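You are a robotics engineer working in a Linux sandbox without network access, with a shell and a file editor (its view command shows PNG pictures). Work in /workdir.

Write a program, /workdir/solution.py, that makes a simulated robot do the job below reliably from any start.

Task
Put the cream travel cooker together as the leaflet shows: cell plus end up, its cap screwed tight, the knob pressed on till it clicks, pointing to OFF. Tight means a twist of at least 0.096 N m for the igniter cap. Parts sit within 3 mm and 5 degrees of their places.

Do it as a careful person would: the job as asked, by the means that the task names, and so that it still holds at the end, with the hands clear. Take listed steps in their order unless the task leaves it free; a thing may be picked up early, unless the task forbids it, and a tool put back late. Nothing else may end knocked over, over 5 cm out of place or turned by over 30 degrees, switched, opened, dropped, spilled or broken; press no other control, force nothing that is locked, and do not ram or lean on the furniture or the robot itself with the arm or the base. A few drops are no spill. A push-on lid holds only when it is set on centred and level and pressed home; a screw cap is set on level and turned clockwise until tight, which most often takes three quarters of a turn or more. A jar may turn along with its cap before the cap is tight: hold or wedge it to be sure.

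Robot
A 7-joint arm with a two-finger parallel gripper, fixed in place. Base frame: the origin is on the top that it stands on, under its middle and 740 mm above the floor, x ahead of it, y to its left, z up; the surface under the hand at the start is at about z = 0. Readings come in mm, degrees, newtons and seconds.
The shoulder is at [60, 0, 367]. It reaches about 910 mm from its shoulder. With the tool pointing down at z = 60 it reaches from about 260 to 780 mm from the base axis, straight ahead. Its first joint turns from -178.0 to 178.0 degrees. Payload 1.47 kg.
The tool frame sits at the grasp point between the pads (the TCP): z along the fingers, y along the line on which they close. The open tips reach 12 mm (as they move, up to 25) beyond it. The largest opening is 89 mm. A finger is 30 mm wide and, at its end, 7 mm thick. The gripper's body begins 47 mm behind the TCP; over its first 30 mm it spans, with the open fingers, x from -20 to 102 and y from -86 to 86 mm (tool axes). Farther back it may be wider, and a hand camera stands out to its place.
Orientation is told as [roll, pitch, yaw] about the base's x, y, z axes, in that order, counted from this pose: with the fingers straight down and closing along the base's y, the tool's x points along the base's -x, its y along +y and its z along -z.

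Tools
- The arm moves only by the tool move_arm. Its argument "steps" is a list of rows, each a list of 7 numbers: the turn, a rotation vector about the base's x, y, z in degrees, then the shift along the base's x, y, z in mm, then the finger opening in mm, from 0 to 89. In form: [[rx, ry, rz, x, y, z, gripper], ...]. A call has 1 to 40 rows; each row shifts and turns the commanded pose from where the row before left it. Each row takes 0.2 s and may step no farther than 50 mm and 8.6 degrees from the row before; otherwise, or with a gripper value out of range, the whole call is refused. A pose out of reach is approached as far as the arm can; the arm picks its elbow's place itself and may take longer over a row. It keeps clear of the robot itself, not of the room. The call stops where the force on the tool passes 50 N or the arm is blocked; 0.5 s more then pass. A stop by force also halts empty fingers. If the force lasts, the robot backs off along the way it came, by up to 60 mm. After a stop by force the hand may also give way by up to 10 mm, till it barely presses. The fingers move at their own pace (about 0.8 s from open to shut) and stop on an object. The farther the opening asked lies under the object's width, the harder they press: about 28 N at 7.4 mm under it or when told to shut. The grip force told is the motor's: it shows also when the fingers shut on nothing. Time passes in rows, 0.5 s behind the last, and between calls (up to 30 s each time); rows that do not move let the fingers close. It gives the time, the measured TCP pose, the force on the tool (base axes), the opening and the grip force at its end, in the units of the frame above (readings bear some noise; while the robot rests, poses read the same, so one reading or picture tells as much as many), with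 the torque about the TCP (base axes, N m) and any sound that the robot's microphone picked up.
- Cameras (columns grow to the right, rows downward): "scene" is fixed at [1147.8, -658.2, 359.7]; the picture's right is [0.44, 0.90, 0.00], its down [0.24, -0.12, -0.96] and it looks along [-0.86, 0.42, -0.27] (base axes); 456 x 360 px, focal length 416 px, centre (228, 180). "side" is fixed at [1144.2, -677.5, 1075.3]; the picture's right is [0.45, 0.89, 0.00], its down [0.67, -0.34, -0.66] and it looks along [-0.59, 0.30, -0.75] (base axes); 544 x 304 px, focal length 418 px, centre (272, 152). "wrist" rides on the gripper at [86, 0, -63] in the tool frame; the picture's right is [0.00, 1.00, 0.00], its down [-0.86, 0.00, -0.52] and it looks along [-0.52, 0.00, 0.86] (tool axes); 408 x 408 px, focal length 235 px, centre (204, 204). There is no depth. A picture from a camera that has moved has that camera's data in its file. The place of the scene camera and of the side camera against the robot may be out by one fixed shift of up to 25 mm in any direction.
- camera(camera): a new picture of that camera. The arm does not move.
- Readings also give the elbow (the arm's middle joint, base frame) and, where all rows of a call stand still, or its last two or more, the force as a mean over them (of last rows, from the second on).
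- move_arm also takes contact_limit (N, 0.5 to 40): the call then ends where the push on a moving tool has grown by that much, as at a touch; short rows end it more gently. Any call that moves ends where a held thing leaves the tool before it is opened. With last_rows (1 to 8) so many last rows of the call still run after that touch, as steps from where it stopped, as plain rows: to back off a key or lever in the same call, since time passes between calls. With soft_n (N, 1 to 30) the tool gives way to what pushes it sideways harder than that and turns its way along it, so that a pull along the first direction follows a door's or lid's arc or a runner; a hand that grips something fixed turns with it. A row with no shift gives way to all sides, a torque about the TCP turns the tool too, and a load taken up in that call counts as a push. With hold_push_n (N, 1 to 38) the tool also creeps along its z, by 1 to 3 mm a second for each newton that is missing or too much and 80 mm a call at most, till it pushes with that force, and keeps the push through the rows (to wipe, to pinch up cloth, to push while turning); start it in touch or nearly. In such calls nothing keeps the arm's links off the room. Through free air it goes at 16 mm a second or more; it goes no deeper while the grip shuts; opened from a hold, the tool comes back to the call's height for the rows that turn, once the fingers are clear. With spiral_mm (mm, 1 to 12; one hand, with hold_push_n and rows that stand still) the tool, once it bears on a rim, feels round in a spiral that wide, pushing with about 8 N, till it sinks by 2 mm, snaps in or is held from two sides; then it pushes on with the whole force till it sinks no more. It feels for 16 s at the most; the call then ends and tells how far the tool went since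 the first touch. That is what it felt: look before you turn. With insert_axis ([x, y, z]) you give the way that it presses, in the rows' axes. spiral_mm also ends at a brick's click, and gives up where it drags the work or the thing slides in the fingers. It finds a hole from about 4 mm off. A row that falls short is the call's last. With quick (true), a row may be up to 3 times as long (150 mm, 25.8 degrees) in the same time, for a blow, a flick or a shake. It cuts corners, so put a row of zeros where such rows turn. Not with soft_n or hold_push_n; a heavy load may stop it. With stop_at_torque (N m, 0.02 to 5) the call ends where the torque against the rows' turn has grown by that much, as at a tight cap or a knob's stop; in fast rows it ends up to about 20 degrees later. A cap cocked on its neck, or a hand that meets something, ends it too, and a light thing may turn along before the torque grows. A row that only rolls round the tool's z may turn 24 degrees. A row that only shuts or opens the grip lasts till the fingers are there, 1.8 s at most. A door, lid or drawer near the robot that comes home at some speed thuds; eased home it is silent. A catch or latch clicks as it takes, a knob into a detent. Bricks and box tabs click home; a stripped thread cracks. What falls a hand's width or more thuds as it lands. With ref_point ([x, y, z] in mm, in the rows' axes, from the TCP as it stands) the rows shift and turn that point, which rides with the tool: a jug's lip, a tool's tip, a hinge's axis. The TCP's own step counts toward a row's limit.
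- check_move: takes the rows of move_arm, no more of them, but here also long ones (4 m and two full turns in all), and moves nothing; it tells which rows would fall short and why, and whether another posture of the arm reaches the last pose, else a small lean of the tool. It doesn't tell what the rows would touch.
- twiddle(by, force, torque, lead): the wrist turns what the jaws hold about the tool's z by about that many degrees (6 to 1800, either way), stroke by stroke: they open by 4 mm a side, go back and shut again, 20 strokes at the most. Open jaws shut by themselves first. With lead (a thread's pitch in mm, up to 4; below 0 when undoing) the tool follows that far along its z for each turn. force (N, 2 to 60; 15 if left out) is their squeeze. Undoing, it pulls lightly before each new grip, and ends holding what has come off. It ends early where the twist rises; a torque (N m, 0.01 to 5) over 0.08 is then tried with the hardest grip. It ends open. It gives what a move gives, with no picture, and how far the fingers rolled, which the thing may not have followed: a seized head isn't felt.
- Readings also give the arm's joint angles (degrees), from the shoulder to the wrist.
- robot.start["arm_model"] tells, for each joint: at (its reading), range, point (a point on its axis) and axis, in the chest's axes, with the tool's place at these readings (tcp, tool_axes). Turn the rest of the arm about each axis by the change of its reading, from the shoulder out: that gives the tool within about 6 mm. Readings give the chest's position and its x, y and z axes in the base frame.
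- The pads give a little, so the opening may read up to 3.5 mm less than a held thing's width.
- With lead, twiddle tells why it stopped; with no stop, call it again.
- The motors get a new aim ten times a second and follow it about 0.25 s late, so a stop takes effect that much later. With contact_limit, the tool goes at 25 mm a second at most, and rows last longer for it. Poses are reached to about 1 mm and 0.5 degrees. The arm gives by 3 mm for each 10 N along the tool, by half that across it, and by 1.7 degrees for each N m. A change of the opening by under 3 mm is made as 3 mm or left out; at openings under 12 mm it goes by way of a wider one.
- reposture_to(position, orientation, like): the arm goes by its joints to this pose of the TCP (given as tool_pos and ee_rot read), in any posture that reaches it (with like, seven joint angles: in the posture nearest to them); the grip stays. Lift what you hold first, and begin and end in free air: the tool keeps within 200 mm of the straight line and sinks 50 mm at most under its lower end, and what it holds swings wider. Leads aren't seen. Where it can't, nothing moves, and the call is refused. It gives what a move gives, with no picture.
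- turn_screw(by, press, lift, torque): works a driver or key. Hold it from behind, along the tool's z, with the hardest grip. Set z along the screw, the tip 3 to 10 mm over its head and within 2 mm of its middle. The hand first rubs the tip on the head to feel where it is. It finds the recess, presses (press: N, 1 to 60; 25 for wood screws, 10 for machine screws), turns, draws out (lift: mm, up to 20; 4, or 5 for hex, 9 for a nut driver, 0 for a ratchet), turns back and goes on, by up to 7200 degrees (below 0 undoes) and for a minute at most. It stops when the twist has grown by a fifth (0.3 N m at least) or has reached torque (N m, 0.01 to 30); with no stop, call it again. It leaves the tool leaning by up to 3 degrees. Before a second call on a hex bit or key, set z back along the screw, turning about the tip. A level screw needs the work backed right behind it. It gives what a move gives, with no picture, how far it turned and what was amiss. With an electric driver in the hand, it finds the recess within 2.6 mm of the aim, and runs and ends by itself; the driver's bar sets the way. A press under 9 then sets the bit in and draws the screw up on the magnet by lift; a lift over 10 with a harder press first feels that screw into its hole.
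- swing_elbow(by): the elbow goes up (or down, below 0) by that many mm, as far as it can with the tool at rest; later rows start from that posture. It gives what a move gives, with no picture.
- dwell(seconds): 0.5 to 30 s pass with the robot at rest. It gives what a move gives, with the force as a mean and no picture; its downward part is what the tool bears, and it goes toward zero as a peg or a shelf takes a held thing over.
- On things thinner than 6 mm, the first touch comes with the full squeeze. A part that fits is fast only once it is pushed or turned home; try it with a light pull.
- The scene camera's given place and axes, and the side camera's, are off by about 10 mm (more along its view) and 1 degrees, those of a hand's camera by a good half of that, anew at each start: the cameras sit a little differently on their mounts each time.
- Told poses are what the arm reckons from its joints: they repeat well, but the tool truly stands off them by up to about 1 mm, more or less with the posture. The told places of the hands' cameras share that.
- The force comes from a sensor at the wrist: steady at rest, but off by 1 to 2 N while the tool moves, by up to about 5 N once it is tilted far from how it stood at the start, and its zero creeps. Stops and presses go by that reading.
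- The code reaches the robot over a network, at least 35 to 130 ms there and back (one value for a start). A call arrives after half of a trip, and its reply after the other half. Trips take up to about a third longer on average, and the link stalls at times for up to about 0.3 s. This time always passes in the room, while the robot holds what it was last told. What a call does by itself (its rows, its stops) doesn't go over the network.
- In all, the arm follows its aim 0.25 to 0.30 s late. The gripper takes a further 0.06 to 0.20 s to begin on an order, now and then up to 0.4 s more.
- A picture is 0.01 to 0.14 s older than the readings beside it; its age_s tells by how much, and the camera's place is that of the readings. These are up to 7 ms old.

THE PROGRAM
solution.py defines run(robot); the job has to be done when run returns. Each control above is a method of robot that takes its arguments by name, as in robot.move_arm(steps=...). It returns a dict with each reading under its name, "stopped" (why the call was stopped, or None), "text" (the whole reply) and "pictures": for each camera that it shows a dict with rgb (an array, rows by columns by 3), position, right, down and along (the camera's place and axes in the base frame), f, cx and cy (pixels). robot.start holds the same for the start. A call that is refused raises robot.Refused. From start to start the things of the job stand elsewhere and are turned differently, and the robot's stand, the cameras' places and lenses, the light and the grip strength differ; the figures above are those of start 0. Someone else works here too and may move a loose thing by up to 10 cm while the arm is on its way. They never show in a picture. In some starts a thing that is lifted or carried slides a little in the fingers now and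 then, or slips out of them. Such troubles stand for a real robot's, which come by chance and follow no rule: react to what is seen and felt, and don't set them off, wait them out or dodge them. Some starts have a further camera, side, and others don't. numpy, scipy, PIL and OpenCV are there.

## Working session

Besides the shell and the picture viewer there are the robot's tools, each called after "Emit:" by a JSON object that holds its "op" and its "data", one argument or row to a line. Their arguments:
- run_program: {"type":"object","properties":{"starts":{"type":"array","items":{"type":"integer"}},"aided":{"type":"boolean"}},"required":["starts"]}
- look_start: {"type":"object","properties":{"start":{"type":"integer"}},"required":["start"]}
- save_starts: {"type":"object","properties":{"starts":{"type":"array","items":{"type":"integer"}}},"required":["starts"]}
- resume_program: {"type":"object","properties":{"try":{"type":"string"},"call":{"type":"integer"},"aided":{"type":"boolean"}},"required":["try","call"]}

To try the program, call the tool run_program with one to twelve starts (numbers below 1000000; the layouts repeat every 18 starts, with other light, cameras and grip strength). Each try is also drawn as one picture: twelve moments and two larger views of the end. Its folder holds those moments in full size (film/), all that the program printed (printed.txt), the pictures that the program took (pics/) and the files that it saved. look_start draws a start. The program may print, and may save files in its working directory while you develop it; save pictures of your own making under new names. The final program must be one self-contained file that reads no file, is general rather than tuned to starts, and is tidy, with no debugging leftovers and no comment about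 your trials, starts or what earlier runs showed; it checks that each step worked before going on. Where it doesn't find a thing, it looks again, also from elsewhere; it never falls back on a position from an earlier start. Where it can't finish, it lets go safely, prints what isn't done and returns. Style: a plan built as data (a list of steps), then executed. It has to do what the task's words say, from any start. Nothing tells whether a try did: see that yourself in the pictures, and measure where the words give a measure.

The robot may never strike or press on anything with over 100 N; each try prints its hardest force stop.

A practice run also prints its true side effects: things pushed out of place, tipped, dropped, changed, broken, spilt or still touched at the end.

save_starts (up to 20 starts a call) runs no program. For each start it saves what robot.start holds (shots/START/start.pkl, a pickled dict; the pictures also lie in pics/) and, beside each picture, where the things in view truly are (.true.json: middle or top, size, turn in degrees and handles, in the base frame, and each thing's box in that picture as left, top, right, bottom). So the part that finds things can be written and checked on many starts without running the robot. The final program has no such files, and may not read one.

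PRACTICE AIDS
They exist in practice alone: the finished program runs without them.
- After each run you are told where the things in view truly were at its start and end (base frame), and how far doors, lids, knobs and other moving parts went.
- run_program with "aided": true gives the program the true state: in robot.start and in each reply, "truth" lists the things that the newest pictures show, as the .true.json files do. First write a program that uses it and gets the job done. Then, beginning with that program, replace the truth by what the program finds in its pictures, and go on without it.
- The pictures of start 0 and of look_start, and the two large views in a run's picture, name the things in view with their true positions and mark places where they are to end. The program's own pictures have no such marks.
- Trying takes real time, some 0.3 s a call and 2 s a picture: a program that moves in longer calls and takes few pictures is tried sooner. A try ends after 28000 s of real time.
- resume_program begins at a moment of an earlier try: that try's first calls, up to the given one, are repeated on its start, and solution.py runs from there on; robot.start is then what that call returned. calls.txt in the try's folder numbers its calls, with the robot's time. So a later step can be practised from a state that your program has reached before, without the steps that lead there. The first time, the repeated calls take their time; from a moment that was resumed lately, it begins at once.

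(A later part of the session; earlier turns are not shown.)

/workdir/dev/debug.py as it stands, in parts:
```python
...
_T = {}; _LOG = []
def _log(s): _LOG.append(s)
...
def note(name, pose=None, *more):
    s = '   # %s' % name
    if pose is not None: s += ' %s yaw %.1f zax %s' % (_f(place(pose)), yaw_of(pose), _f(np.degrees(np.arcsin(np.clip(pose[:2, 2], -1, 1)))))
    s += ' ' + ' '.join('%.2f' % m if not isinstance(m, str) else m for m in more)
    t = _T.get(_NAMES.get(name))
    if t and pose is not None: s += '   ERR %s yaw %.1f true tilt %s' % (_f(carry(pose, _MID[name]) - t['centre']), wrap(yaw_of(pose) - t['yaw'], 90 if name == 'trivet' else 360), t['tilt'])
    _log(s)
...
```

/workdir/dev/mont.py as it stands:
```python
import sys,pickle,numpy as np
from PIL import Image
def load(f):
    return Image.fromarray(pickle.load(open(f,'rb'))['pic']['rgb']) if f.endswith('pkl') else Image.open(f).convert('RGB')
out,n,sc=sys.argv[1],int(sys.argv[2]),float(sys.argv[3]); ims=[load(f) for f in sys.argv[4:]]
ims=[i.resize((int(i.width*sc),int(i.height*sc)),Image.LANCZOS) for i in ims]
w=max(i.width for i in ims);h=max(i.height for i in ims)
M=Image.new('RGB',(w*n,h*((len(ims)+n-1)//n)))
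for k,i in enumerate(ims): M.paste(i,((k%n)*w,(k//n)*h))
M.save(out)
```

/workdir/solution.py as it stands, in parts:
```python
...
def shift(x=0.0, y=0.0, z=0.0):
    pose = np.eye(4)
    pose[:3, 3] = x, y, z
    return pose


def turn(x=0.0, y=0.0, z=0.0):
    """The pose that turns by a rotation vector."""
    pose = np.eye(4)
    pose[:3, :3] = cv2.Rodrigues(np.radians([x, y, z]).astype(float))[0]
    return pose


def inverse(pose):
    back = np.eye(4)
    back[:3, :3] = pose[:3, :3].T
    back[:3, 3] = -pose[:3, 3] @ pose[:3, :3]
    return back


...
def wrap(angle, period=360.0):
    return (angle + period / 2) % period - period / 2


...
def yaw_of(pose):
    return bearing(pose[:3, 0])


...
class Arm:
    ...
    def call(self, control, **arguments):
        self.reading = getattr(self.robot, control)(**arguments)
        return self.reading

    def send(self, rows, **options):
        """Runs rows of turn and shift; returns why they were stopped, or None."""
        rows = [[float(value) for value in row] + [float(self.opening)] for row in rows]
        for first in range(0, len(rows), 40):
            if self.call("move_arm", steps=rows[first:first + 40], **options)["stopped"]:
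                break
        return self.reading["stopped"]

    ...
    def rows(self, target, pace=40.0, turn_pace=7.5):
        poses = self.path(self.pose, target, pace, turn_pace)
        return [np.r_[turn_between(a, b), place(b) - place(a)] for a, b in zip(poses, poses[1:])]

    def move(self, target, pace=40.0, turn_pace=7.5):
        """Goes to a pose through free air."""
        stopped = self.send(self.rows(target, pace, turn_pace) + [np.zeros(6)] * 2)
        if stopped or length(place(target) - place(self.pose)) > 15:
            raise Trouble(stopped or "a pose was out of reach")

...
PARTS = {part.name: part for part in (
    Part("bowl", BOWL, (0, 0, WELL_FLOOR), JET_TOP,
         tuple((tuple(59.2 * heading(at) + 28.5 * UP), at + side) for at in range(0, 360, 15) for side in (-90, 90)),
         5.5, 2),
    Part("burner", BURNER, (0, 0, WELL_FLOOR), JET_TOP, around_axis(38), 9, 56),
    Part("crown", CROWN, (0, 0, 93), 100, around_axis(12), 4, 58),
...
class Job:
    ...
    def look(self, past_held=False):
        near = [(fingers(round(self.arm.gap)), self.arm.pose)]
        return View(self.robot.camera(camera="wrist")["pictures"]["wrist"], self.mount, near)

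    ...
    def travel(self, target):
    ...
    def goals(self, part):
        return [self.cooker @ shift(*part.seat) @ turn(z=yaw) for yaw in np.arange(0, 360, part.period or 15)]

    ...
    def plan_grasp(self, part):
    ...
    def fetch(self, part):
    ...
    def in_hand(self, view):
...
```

```bash
cd /workdir && tail -n +300 runs/010_start10/log.txt; ls runs/010_start10
```

```text
   # cell [274.8 -304.7 40.6] yaw -26.1 zax [-0.3 1.5] 0.43   ERR [1.7 -1.1 0.6] yaw -92.1 true tilt 0
   # seated [128.1 54.7 40.6] yaw -120.0 zax [1.5 0.2] 
   # grasp [419.0 -110.7 34.7] yaw -20.0 zax [-0.0 -0.0] 0.01 -2.85 -6.31
169 t272 move_ar 11x[36 144 194 0] g89  -> [418.8 -110.8 165.7] [-0.1 0.1 159.9] F[0.5 0.4 0.9] T[-0.07 0.08 0.00] gap 88.3/0 q3,4,7 [54 148 2] 
170 t273 move_ar 4x[0 0 0 -36] g89  -> [419.1 -110.9 129.4] [-0.1 0.1 159.9] F[0.4 0.4 0.7] T[-0.08 0.07 0.00] gap 88.3/0 q3,4,7 [53 148 17] 
171 pic
   # cap [419.1 -111.4 4.0] yaw 0.0 zax [0.0 0.0] 0.77   ERR [1.1 -0.4 -0.0] yaw 138.0 true tilt 0
   # grasp [419.1 -111.4 34.7] yaw -20.0 zax [-0.0 -0.0] 0.01 -2.75 -6.31
172 t276 move_ar 3x[0 -0 -0 0] g89  -> [418.8 -111.1 129.3] [0.2 0.0 160.2] F[0.0 0.5 0.6] T[-0.08 0.03 0.01] gap 88.3/0 q3,4,7 [53 148 17] 
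173 t278 move_ar 4x[-0 0 -0 -45] g89  -> [418.9 -111.7 84.6] [0.2 0.0 160.2] F[0.0 0.0 0.9] T[-0.02 0.03 0.00] gap 88.3/0 q3,4,7 [39 146 30] 
174 pic
   # cap [419.3 -111.3 4.0] yaw 0.0 zax [0.0 0.0] 0.81   ERR [1.3 -0.3 -0.0] yaw 138.0 true tilt 0
   # cap [418.9 -111.2 3.5] yaw 0.0 zax [0.0 0.0]    ERR [0.9 -0.2 -0.5] yaw 138.0 true tilt 0
175 t279 move_ar 4x[-0 -0 0 -20] g48  -> [419.3 -111.0 64.5] [-0.1 -0.4 159.8] F[0.2 0.1 0.8] T[-0.03 0.04 0.00] gap 48.3/0 q3,4,7 [33 145 34] 
176 t282 move_ar 7x[0 -0 -0 -30] g48 {'contact_limit': 6} -> [418.7 -111.1 34.2] [-0.2 0.2 159.7] F[-0.1 0.1 0.6] T[-0.01 -0.01 0.00] gap 48.3/0 q3,4,7 [25 142 42] 
177 t283 move_ar 3x[0 0 -0 -0] g48  -> [418.8 -111.0 34.3] [0.2 0.0 160.3] F[-0.3 0.2 1.4] T[-0.01 -0.02 0.01] gap 48.3/0 q3,4,7 [26 142 41] 
178 t284 move_ar 3x[-0 0 -0 -0] g48  -> [418.8 -111.0 34.3] [0.2 0.0 160.3] F[-0.2 0.2 1.5] T[-0.02 -0.02 0.00] gap 48.3/1 q3,4,7 [26 142 41] 
179 t285 move_ar 3x[-0 0 -0 -0] g48  -> [418.7 -111.1 34.3] [-0.2 0.3 159.8] F[-0.4 0.3 0.4] T[-0.04 -0.03 0.00] gap 48.3/0 q3,4,7 [25 142 41] 
180 t287 move_ar 3x[0 0 -0 -0] g48  -> [419.2 -111.6 34.1] [-0.2 -0.4 159.9] F[-1.2 0.6 3.6] T[0.03 -0.02 0.03] gap 48.9/1 q3,4,7 [26 142 40] 
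181 t288 move_ar 3x[0 0 0 0] g0  -> [420.4 -111.4 35.2] [-0.2 -0.1 159.8] F[0.6 0.5 5.4] T[-0.09 -0.02 -0.02] gap 0.0/21 q3,4,7 [26 142 40] 
182 pic
   # hold expected [-1.4 0.5 31.7] yaw -20.2 zax [-0.1 -0.2] 
   # hold seen [-1.9 0.2 31.7] yaw -20.2 zax [-0.1 -0.2] 0.10
   # in hand [-3.0 0.2 33.3] yaw -20.2 zax [-0.4 -0.2] 0.10
   # cap [417.5 -110.5 1.9] yaw 0.0 zax [-0.3 0.1]    ERR [63.5 17.6 -2.1] yaw 144.0 true tilt 0
   # cooker [338.0 -428.9 -0.0] yaw 93.9 zax [-0.0 -0.0] 0.00   ERR [0.8 0.3 -0.0] yaw -0.1 true tilt 0
183 t291 move_ar 7x[0 0 0 35] g0  -> [419.2 -111.7 68.0] [-0.1 -0.4 159.7] F[0.2 0.2 0.3] T[-0.05 0.04 -0.01] gap 0.0/20 q3,4,7 [35 145 33] 
184 pic
   # in hand [-3.9 0.3 34.0] yaw -20.2 zax [-0.0 -0.2] 0.04
   # cap [415.2 -110.5 34.0] yaw -0.1 zax [0.4 -0.1]    ERR [61.3 17.5 30.0] yaw 143.9 true tilt 0
   # cooker [338.0 -428.9 -0.0] yaw 93.9 zax [-0.0 -0.0] 0.00   ERR [0.8 0.3 -0.0] yaw -0.1 true tilt 0
185 t293 move_ar 6x[0 0 0 83] g0  -> [419.1 -112.0 151.5] [-0.1 -0.2 159.8] F[0.2 -0.2 0.7] T[0.03 0.05 -0.01] gap 0.0/20 q3,4,7 [59 148 8] 
186 t296 move_ar 11x[-41 -144 -194 -1] g0  -> [275.5 -304.9 150.4] [-0.3 -0.2 118.9] F[-0.1 -0.1 0.9] T[0.00 0.01 0.01] gap 0.0/20 q3,4,7 [37 149 8] 
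187 pic
   # in hand [-5.5 -0.1 35.9] yaw -20.3 zax [4.9 -0.3] 0.04
   # cap [273.0 -299.8 114.6] yaw -40.8 zax [2.5 -4.5]    ERR [-80.5 -172.8 110.5] yaw 103.2 true tilt 0
   # cooker [338.0 -428.3 -0.0] yaw 93.9 zax [-0.0 -0.0] 0.67   ERR [0.8 0.9 -0.0] yaw -0.1 true tilt 0
188 t298 move_ar 4x[-0 -0 -1 -26] g0  -> [275.2 -306.3 124.5] [-0.3 -0.2 118.5] F[0.2 -0.2 0.9] T[0.01 0.04 0.00] gap 0.0/21 q3,4,7 [34 149 14] 
189 t299 move_ar 3x[0 0 1 0] g0  -> [276.4 -305.0 124.7] [0.2 -0.1 118.9] F[0.4 0.0 0.4] T[-0.01 0.09 0.00] gap 0.0/21 q3,4,7 [34 149 15] 
190 t300 move_ar 3x[-0 -1 -1 0] g0  -> [274.7 -305.8 124.4] [-0.3 0.3 118.4] F[0.2 0.2 0.6] T[-0.04 0.06 -0.01] gap 0.0/21 q3,4,7 [34 149 14] 
191 t302 move_ar 3x[0 1 0 0] g0  -> [275.6 -305.2 125.5] [-0.3 -0.2 118.9] F[0.2 0.2 0.4] T[-0.05 0.05 0.00] gap 0.0/21 q3,4,7 [34 149 13] 
192 pic
   # in hand [-6.5 -0.4 35.1] yaw -20.5 zax [9.5 -0.4] 0.04
   # cap [272.9 -299.1 90.4] yaw -40.5 zax [4.7 -8.4]    ERR [-80.1 -172.8 86.3] yaw 103.5 true tilt 0
   # cooker [338.2 -428.5 -0.0] yaw 93.9 zax [-0.0 -0.0] 0.65   ERR [1.0 0.7 -0.0] yaw -0.1 true tilt 0
193 t305 move_ar 19x[-0 -0 -0 -28] g0 {'contact_limit': 4} -> [276.0 -305.4 114.8] [-0.3 -0.2 118.9] F[0.0 0.1 1.1] T[-0.01 0.05 0.00] gap 0.0/21 q3,4,7 [32 149 16] !! stopped in row 10: the force on the tool changed by as much as was asked; the commanded pose now lies on the row's line, as far along as the tool got
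   # height [275.0 -303.6 83.1] yaw -40.9 zax [-0.0 -0.1] 
194 pic
   # in hand [-8.4 -0.3 35.0] yaw -21.0 zax [14.9 -0.5] 0.09
   # cap [272.3 -297.7 79.8] yaw -40.1 zax [7.4 -13.0]    ERR [-80.1 -172.5 75.4] yaw 103.9 true tilt 0
   # cooker [338.1 -428.4 -0.0] yaw 93.9 zax [-0.0 -0.0] 0.62   ERR [0.8 0.8 -0.0] yaw -0.1 true tilt 0
195 t307 twiddle {'by': 720, 'force': 20, 'torque': 0.12, 'lead': 2} -> [276.0 -305.4 114.8] [-0.3 -0.2 118.9] F[-0.1 0.2 1.1] T[-0.03 0.03 0.00] gap 0.0/21 q3,4,7 [32 149 16] !! fingers rolled: 0.0 | strokes: 0 | stopped: the jaws are shut, and hold nothing
196 t309 move_ar 3x[0 0 0 0] g44  -> [275.8 -305.6 114.5] [-0.3 -0.2 119.0] F[0.1 0.3 0.8] T[-0.06 0.04 -0.02] gap 44.0/0 q3,4,7 [32 149 16] 
197 t311 move_ar 8x[0 0 0 60] g44  -> [275.4 -306.0 174.7] [-0.3 -0.1 118.9] F[0.3 0.2 0.6] T[-0.04 0.05 0.00] gap 44.0/0 q3,4,7 [36 148 4] 
198 t313 move_ar 3x[0 0 0 0] g89  -> [275.4 -305.9 174.5] [-0.3 -0.2 118.9] F[0.1 0.1 0.7] T[-0.02 0.03 0.01] gap 88.3/0 q3,4,7 [36 148 4] 
199 pic
   # cap [273.7 -303.2 69.4] yaw -41.1 zax [2.8 -1.1] 0.02   ERR [-79.7 -175.5 65.4] yaw 102.9 true tilt 0
   # seated [129.7 55.6 69.4] yaw -135.0 zax [-1.3 -2.7] 
   # grasp [416.7 -40.7 37.6] yaw -70.0 zax [0.0 0.0] 1.04 -63.48 66.05
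200 t317 move_ar 13x[-9 141 265 0] g89  -> [416.5 -39.8 174.3] [0.1 -0.1 110.0] F[0.4 -0.3 0.5] T[0.03 0.08 0.00] gap 88.3/0 q3,4,7 [63 151 52] 
201 t318 move_ar 4x[-0 0 -1 -42] g89  -> [416.6 -40.9 133.0] [0.1 -0.1 110.0] F[0.0 -0.1 0.7] T[0.01 0.02 -0.01] gap 88.3/0 q3,4,7 [66 151 76] 
202 pic
   # knob [411.6 -64.4 4.0] yaw -0.0 zax [-0.0 -0.0] 0.61   ERR [0.6 -0.4 -0.0] yaw -94.0 true tilt 0
   # grasp [411.6 -64.4 37.6] yaw -27.8 zax [0.0 0.0] 0.07 -17.41 16.05
203 t321 move_ar 8x[42 -5 -24 0] g89  -> [411.8 -64.2 133.0] [-0.3 0.1 152.0] F[0.6 0.5 0.7] T[-0.09 0.10 0.00] gap 88.3/0 q3,4,7 [74 152 36] 
204 t323 move_ar 4x[0 -0 -0 -45] g89  -> [411.2 -64.7 87.5] [0.4 0.1 152.0] F[0.3 -0.3 0.8] T[0.03 0.06 0.00] gap 88.3/0 q3,4,7 [48 149 50] 
205 pic
   # knob [411.6 -64.4 4.0] yaw 92.2 zax [-0.0 -0.0] 0.61   ERR [0.6 -0.4 -0.0] yaw -1.8 true tilt 0
   # knob [411.5 -64.4 3.6] yaw 90.7 zax [0.0 -0.0]    ERR [0.5 -0.4 -0.4] yaw -3.3 true tilt 0
206 t324 move_ar 4x[-1 0 0 -20] g50  -> [412.0 -64.3 67.6] [-0.4 0.1 150.7] F[0.3 0.1 0.4] T[-0.01 0.07 -0.01] gap 49.7/0 q3,4,7 [41 148 56] 
207 t326 move_ar 7x[-0 -1 -0 -30] g50 {'contact_limit': 6} -> [411.1 -64.5 35.6] [0.0 -0.2 150.7] F[0.4 0.0 0.9] T[0.00 0.08 0.00] gap 49.7/0 q3,4,7 [31 145 63] 
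208 t328 move_ar 3x[-0 0 0 2] g50  -> [411.2 -64.6 37.5] [0.0 -0.2 150.8] F[0.2 0.2 0.7] T[-0.03 0.05 -0.01] gap 49.7/0 q3,4,7 [33 145 63] 
209 t329 move_ar 3x[-0 0 0 -0] g50  -> [412.0 -64.0 37.8] [0.2 0.3 150.8] F[0.4 -0.1 0.5] T[0.01 0.08 0.00] gap 49.7/0 q3,4,7 [32 145 64] 
210 t330 move_ar 3x[-0 -1 -0 -1] g50  -> [411.1 -64.5 36.7] [0.0 -0.2 150.8] F[0.5 0.0 0.7] T[0.01 0.10 -0.01] gap 49.7/0 q3,4,7 [32 145 63] 
211 t332 move_ar 3x[-0 0 0 0] g50  -> [411.6 -64.3 37.2] [0.1 0.0 150.5] F[0.2 -0.2 0.5] T[0.01 0.04 -0.01] gap 49.7/0 q3,4,7 [32 145 64] 
212 t333 move_ar 3x[0 0 0 0] g0  -> [411.9 -64.3 37.1] [0.1 0.0 150.5] F[0.3 0.1 0.7] T[-0.01 0.04 -0.02] gap 32.4/28 q3,4,7 [32 145 64] 
213 pic
   # hold expected [-0.3 0.2 33.5] yaw -120.2 zax [0.0 0.1] 
   # hold seen [-0.7 -0.5 33.5] yaw -120.2 zax [0.0 0.1] 0.66
   # in hand [-1.1 -0.4 33.7] yaw -120.2 zax [1.1 -0.0] 0.67
   # knob [411.1 -63.4 3.4] yaw 90.7 zax [1.0 -0.4]    ERR [0.3 0.5 -0.6] yaw -3.3 true tilt 0
   # cooker [338.0 -428.9 -0.0] yaw 93.9 zax [-0.0 -0.0] 0.00   ERR [0.8 0.3 -0.0] yaw -0.1 true tilt 0
214 t336 move_ar 7x[0 0 0 35] g0  -> [411.5 -64.0 71.8] [0.1 0.0 150.5] F[0.2 0.3 0.3] T[-0.05 0.03 -0.01] gap 32.4/28 q3,4,7 [42 148 55] 
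215 pic
   # in hand [-1.1 -0.4 33.7] yaw -120.2 zax [1.1 0.1] 0.72
   # knob [410.7 -63.2 38.1] yaw 90.7 zax [0.9 -0.6]    ERR [-0.1 -0.3 -0.9] yaw -3.3 true tilt 0
   # cooker [338.0 -428.9 -0.0] yaw 93.9 zax [-0.0 -0.0] 0.00   ERR [0.8 0.3 -0.0] yaw -0.1 true tilt 0
216 t338 move_ar 6x[0 0 0 75] g0  -> [411.0 -64.7 146.9] [0.2 0.0 150.5] F[0.2 0.2 0.6] T[-0.03 0.06 0.00] gap 32.4/28 q3,4,7 [88 152 31] 
217 t341 move_ar 11x[3 -23 -232 0] g0  -> [388.2 -296.7 147.4] [-0.2 0.2 153.6] F[0.2 0.0 0.6] T[-0.01 0.05 -0.01] gap 32.4/28 q3,4,7 [55 133 7] 
218 pic
   # in hand [-1.1 -0.6 33.8] yaw -120.2 zax [1.2 0.1] 0.68
   # knob [387.6 -295.6 113.6] yaw 93.8 zax [0.8 -0.8]    ERR [-0.2 0.2 -1.4] yaw -3.2 true tilt 0
   # cooker [338.0 -428.7 -0.0] yaw 93.9 zax [-0.0 -0.0] 0.68   ERR [0.8 0.4 -0.0] yaw -0.1 true tilt 0
219 t343 move_ar 4x[0 -1 -0 -26] g0  -> [387.8 -296.5 121.3] [0.2 -0.2 153.7] F[0.5 0.1 0.4] T[-0.03 0.10 -0.01] gap 32.4/28 q3,4,7 [49 133 11] 
220 t344 move_ar 3x[0 -0 -0 -0] g0  -> [386.9 -297.1 121.2] [0.2 -0.2 153.7] F[0.5 0.1 0.7] T[-0.02 0.09 0.00] gap 32.4/28 q3,4,7 [49 133 11] 
221 t345 move_ar 3x[0 1 0 -0] g0  -> [387.5 -296.5 121.2] [0.0 0.5 153.7] F[0.5 -0.1 0.6] T[0.01 0.09 -0.01] gap 32.4/28 q3,4,7 [50 133 11] 
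222 t346 move_ar 3x[0 0 -0 -0] g0  -> [388.1 -297.1 120.5] [0.2 -0.2 153.7] F[0.5 -0.3 0.4] T[0.04 0.09 0.00] gap 32.4/28 q3,4,7 [49 132 11] 
223 pic
   # in hand [-1.0 -0.4 33.7] yaw -120.2 zax [1.1 0.3] 0.68
   # knob [387.2 -296.3 86.8] yaw 93.9 zax [1.1 -0.6]    ERR [0.4 -0.5 -1.2] yaw -3.1 true tilt 0
   # cooker [338.1 -428.8 -0.0] yaw 93.9 zax [-0.0 -0.0] 0.61   ERR [0.9 0.3 -0.0] yaw -0.1 true tilt 0
224 t349 move_ar 14x[0 -1 0 -21] g0 {'contact_limit': 4} -> [387.4 -297.2 114.6] [0.2 -0.2 153.7] F[0.4 -0.1 0.5] T[0.02 0.05 0.00] gap 32.4/28 q3,4,7 [49 132 12] !! stopped in row 7: the force on the tool changed by as much as was asked; the commanded pose now lies on the row's line, as far along as the tool got
   # height [386.9 -296.5 81.1] yaw 93.9 zax [0.2 0.0] 
225 pic
   # in hand [-1.0 -0.3 33.6] yaw -120.1 zax [1.7 0.4] 0.68
   # knob [386.5 -296.5 81.0] yaw 93.8 zax [1.6 -1.0]    ERR [-0.2 0.3 -1.0] yaw -3.2 true tilt 1
   # cooker [337.6 -429.0 -0.0] yaw 93.9 zax [-0.0 -0.0] 0.58   ERR [0.4 0.2 -0.0] yaw -0.1 true tilt 0
226 t352 move_ar 10x[0 0 0 0] g0 {'hold_push_n': 25} -> [387.4 -297.3 105.2] [0.0 -0.3 153.8] F[-9.2 6.8 26.1] T[0.16 0.27 0.00] gap 32.4/28 q3,4,7 [47 132 13] 
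   # height [386.8 -296.5 71.7] yaw 94.0 zax [0.2 -0.2] 
227 t354 move_ar 3x[0 0 0 0] g46  -> [387.4 -297.3 105.4] [0.0 -0.3 153.8] F[0.5 0.1 0.8] T[-0.03 0.09 0.00] gap 46.4/0 q3,4,7 [47 132 13] 
228 t356 move_ar 8x[0 0 0 60] g46  -> [387.8 -297.4 156.3] [0.0 -0.3 153.8] F[0.7 -0.1 0.4] T[0.00 0.12 0.00] gap 46.4/0 q3,4,7 [56 133 5] 
229 t358 move_ar 3x[0 0 0 0] g89  -> [388.0 -297.3 156.2] [0.1 -0.1 153.8] F[0.3 -0.1 0.8] T[0.01 0.05 -0.01] gap 88.3/0 q3,4,7 [56 133 6] 
230 pic
   # knob [386.7 -296.5 71.4] yaw 93.9 zax [0.6 -0.1] 0.65   ERR [0.8 0.5 -1.6] yaw -3.1 true tilt 0
   # seated [128.8 -57.6 71.4] yaw 0.0 zax [-0.1 -0.6] 
real 353 s, cpu 36 s
calls.txt
film
film.png
log.txt
pics
printed.txt
solution.py
v004.pkl
v006.pkl
v008.pkl
v010.pkl
v012.pkl
v014.pkl
v016.pkl
v018.pkl
v020.pkl
v023.pkl
v026.pkl
v034.pkl
v036.pkl
v039.pkl
v044.pkl
v046.pkl
v050.pkl
v053.pkl
v056.pkl
v061.pkl
v063.pkl
v066.pkl
v071.pkl
v073.pkl
v077.pkl
v080.pkl
v083.pkl
v091.pkl
v093.pkl
v096.pkl
v101.pkl
v103.pkl
v107.pkl
v110.pkl
v113.pkl
v121.pkl
v123.pkl
v127.pkl
v132.pkl
v134.pkl
v138.pkl
v141.pkl
v144.pkl
v152.pkl
v154.pkl
v157.pkl
v162.pkl
v164.pkl
v168.pkl
v171.pkl
v174.pkl
v182.pkl
v184.pkl
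v187.pkl
v192.pkl
v194.pkl
v199.pkl
v202.pkl
v205.pkl
v213.pkl
v215.pkl
v218.pkl
v223.pkl
v225.pkl
v230.pkl
```

```bash
cd /workdir && R=runs/010_start10 && python3 dev/mont.py /tmp/m.png 3 1.4 $R/v171.pkl $R/v174.pkl $R/v182.pkl $R/v184.pkl $R/v202.pkl $R/v230.pkl; cat $R/printed.txt | tail -30; python3 - <<'E'
import pickle
for n in (171,174,182,184,202):
    o=pickle.load(open(f'/workdir/runs/010_start10/v{n:03d}.pkl','rb'))
    print(n,[(k,v['centre'],v['yaw']) for k,v in o['truth'].items() if any(s in k for s in('tray','holder','cap','knob'))])
print([ (k,v.get('size')) for k,v in o['truth'].items()])
E
```

```text
171 [('igniter cap', [418.0, -111.0, 16.0], -138.0), ('red gas knob', [416.0, -41.0, 15.0], 96.0), ('cell holder', [397.0, -190.0, 15.0], 91.0), ('second draining tray', [320.0, -114.0, 6.0], 91.0), ('first draining tray', [301.0, -698.0, 6.0], 96.0), ('second letter tray', [125.0, -965.0, 6.0], 90.0)]
174 [('igniter cap', [418.0, -111.0, 16.0], -138.0), ('red gas knob', [416.0, -41.0, 15.0], 96.0), ('cell holder', [397.0, -190.0, 15.0], 91.0), ('second draining tray', [320.0, -114.0, 6.0], 91.0), ('first draining tray', [301.0, -698.0, 6.0], 96.0), ('second letter tray', [125.0, -965.0, 6.0], 90.0)]
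182 [('igniter cap', [354.0, -128.0, 16.0], -144.0), ('red gas knob', [411.0, -64.0, 15.0], 94.0), ('cell holder', [385.0, -214.0, 15.0], 89.0), ('second draining tray', [312.0, -133.0, 6.0], 89.0), ('first draining tray', [301.0, -698.0, 6.0], 96.0), ('second letter tray', [125.0, -965.0, 6.0], 90.0)]
184 [('igniter cap', [354.0, -128.0, 16.0], -144.0), ('red gas knob', [411.0, -64.0, 15.0], 94.0), ('cell holder', [385.0, -214.0, 15.0], 89.0), ('second draining tray', [312.0, -133.0, 6.0], 89.0), ('first draining tray', [301.0, -698.0, 6.0], 96.0), ('second letter tray', [125.0, -965.0, 6.0], 90.0)]
202 [('igniter cap', [354.0, -128.0, 16.0], -144.0), ('red gas knob', [411.0, -64.0, 15.0], 94.0), ('cell holder', [385.0, -214.0, 15.0], 89.0), ('second draining tray', [312.0, -133.0, 6.0], 89.0), ('first draining tray', [301.0, -698.0, 6.0], 96.0), ('second letter tray', [125.0, -965.0, 6.0], 90.0)]
[('cream travel cooker', [260.0, 232.0, 84.0]), ('steel spill bowl', [120.0, 120.0, 34.0]), ('grey burner', [56.0, 56.0, 46.0]), ('brass flame crown', [58.0, 58.0, 20.0]), ('black trivet', [167.0, 167.0, 62.0]), ('igniter cell', [14.0, 14.0, 50.0]), ('igniter cap', [32.0, 30.0, 24.0]), ('red gas knob', [38.0, 38.0, 22.0]), ('cell holder', [38.0, 38.0, 22.0]), ('cooker leaflet', [420.0, 193.0, 265.0]), ('second draining tray', [240.0, 250.0, 11.0]), ('first draining tray', [240.0, 250.0, 11.0]), ('letter r block', [30.0, 30.0, 18.0]), ('letter p block', [30.0, 30.0, 18.0]), ('letter s block', [30.0, 30.0, 18.0]), ('letter a block', [30.0, 30.0, 18.0]), ('letter i block', [30.0, 30.0, 18.0]), ('second letter tray', [200.0, 270.0, 11.0]), ('letter z block', [30.0, 30.0, 18.0])]
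```

View /tmp/m.png

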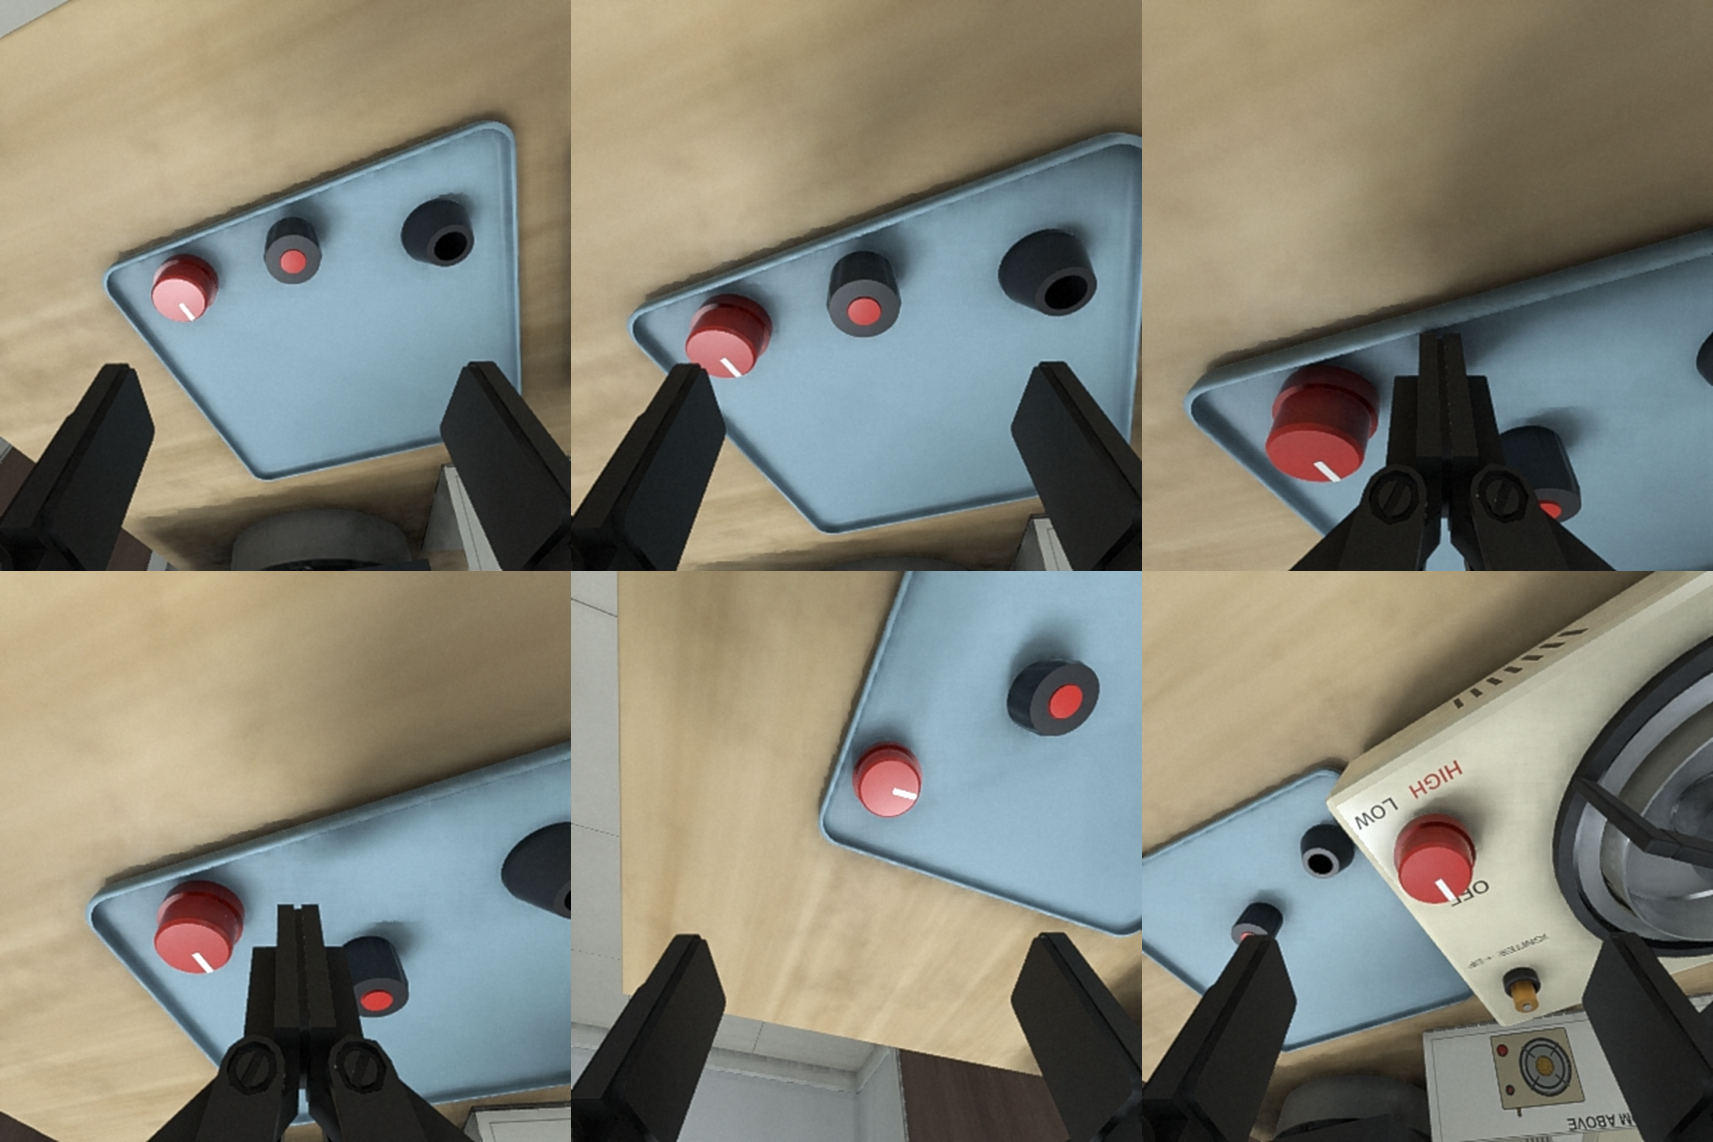

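```bash
cd /workdir
cat > dev/x1.py <<'E'
def _run(robot):
    robot.start.setdefault("arm_model", {"point": [[60,0,0]]})
    job = Job(robot); arm = job.arm
    job.cooker = shift(338.0,-428.8,0) @ turn(z=93.9)
    job.mount.offset = shift(-4.4,1.6,13.1) @ turn(-0.3,0.3,0.2)
    for n in ("bowl","burner","crown","trivet","cell"): job.seated[PARTS[n]] = shift(*PARTS[n].seat)
    cap, knob = PARTS["cap"], PARTS["knob"]
    object.__setattr__(cap, "reach", 4); object.__setattr__(knob, "reach", 5)
    job.loose[cap] = shift(419,-111,4); job.loose[knob] = shift(416.7,-40.7,4)
    _log(str(arm.shoulder))
    g,_ = job.plan_grasp(cap)
    job.travel(shift(z=50)@g)
    _log(arm.reading["text"]); _log(str(list(arm.reading)))
    for z in (40,30,20,10,0):
        arm.move(shift(z=z)@g); job.look(); note("cap", job.loose[cap])
    job.fetch(cap)
    goal = min(job.goals(cap), key=lambda g: abs(wrap(yaw_of(g) - yaw_of(job.end @ job.hold))))
    end = goal @ inverse(job.hold)
    job.travel(shift(z=50) @ end)
    arm.move(shift(z=24) @ end); job.in_hand(job.look())
    arm.send(arm.rows(shift(z=-4) @ end, 1.5), contact_limit=3)
    note("height", arm.pose @ job.hold); job.in_hand(job.look())
    for f in (4, 8):
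        arm.send([np.zeros(6)] * 10, hold_push_n=f)
        _log(arm.reading["text"])
        note("height", arm.pose @ job.hold); job.in_hand(job.look())
    for k in range(8):
        arm.call("twiddle", by=90, force=20, torque=0.12, lead=2)
        _log(arm.reading["text"]); 
        job.look(); note("cap", arm.pose @ job.hold); _log(str(_T['igniter cap']))
        if arm.reading["stopped"]: break
    _log(str({k:v for k,v in arm.reading.items() if k not in ("truth","text")}))
E
cat dev/p[0-9]_*.py dev/debug.py dev/x1.py > solution.py; python3 - <<'E'
import json,glob,collections
h=collections.defaultdict(set)
for f in glob.glob('/workdir/shots/*/pics/*.true.json'):
    d=json.load(open(f)); 
    for t in (d if isinstance(d,list) else d['things']): h[t['name']].add(int(f.split('/')[3])%18); h[t['name']+' size']={tuple(t['size'])}
for k in sorted(h):
    if not k.endswith(' size'): print(k,h[k+' size'],len(h[k]))
E
```

```text
black trivet {(167.0, 167.0, 62.0)} 18
brass flame crown {(58.0, 58.0, 20.0)} 18
cell holder {(38.0, 38.0, 22.0)} 18
cooker leaflet {(420.0, 193.0, 265.0)} 14
cream travel cooker {(260.0, 232.0, 84.0)} 18
first draining tray {(240.0, 250.0, 11.0)} 3
grey burner {(56.0, 56.0, 46.0)} 18
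igniter cap {(32.0, 30.0, 24.0)} 18
igniter cell {(14.0, 14.0, 50.0)} 18
red gas knob {(38.0, 38.0, 22.0)} 18
second draining tray {(240.0, 250.0, 11.0)} 16
steel spill bowl {(120.0, 120.0, 34.0)} 18
```

Emit:
{"op": "resume_program", "data": {
  "try": "010_start10",
  "call": 167,
  "aided": true
}}

```text
start 10: the program ran to its end; ended at 448 s after 54 calls; force stops 0; side effects: none; picture: runs/011_start10/film.png
truly, at the start (base frame, mm): cream travel cooker middle [324.0, -397.0, 42.0], turned 94.0 degrees; steel spill bowl middle [273.0, -155.0, 21.0], turned 91.0 degrees; grey burner middle [225.0, -38.0, 27.0], turned 91.0 degrees; brass flame crown middle [334.0, -42.0, 14.0], turned 91.0 degrees; black trivet middle [301.0, -699.0, 35.0], turned 108.0 degrees; igniter cell middle [397.0, -190.0, 33.0], turned 91.0 degrees; igniter cap middle [418.0, -111.0, 16.0], turned -138.0 degrees; red gas knob middle [416.0, -41.0, 15.0], turned 96.0 degrees; cell holder middle [397.0, -190.0, 15.0], turned 91.0 degrees; cooker leaflet middle [3.0, -350.0, 133.0], turned 76.0 degrees; second draining tray middle [320.0, -114.0, 6.0], turned 91.0 degrees
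truly, at the end (base frame, mm): cream travel cooker middle [324.0, -396.0, 42.0], turned 94.0 degrees; steel spill bowl middle [336.0, -429.0, 71.0], turned 63.0 degrees; grey burner middle [338.0, -428.0, 77.0], turned 53.0 degrees; brass flame crown middle [338.0, -428.0, 103.0], turned 50.0 degrees; black trivet middle [337.0, -428.0, 101.0], turned 94.0 degrees; igniter cell middle [274.0, -303.0, 65.0], turned 66.0 degrees; igniter cap middle [274.0, -303.0, 82.0], turned -175.0 degrees; red gas knob middle [416.0, -41.0, 15.0], turned 96.0 degrees; cell holder middle [397.0, -190.0, 15.0], turned 91.0 degrees; second draining tray middle [320.0, -114.0, 6.0], turned 91.0 degrees; cooker leaflet middle [3.0, -350.0, 133.0], turned 76.0 degrees; first draining tray middle [301.0, -698.0, 6.0], turned 96.0 degrees
```

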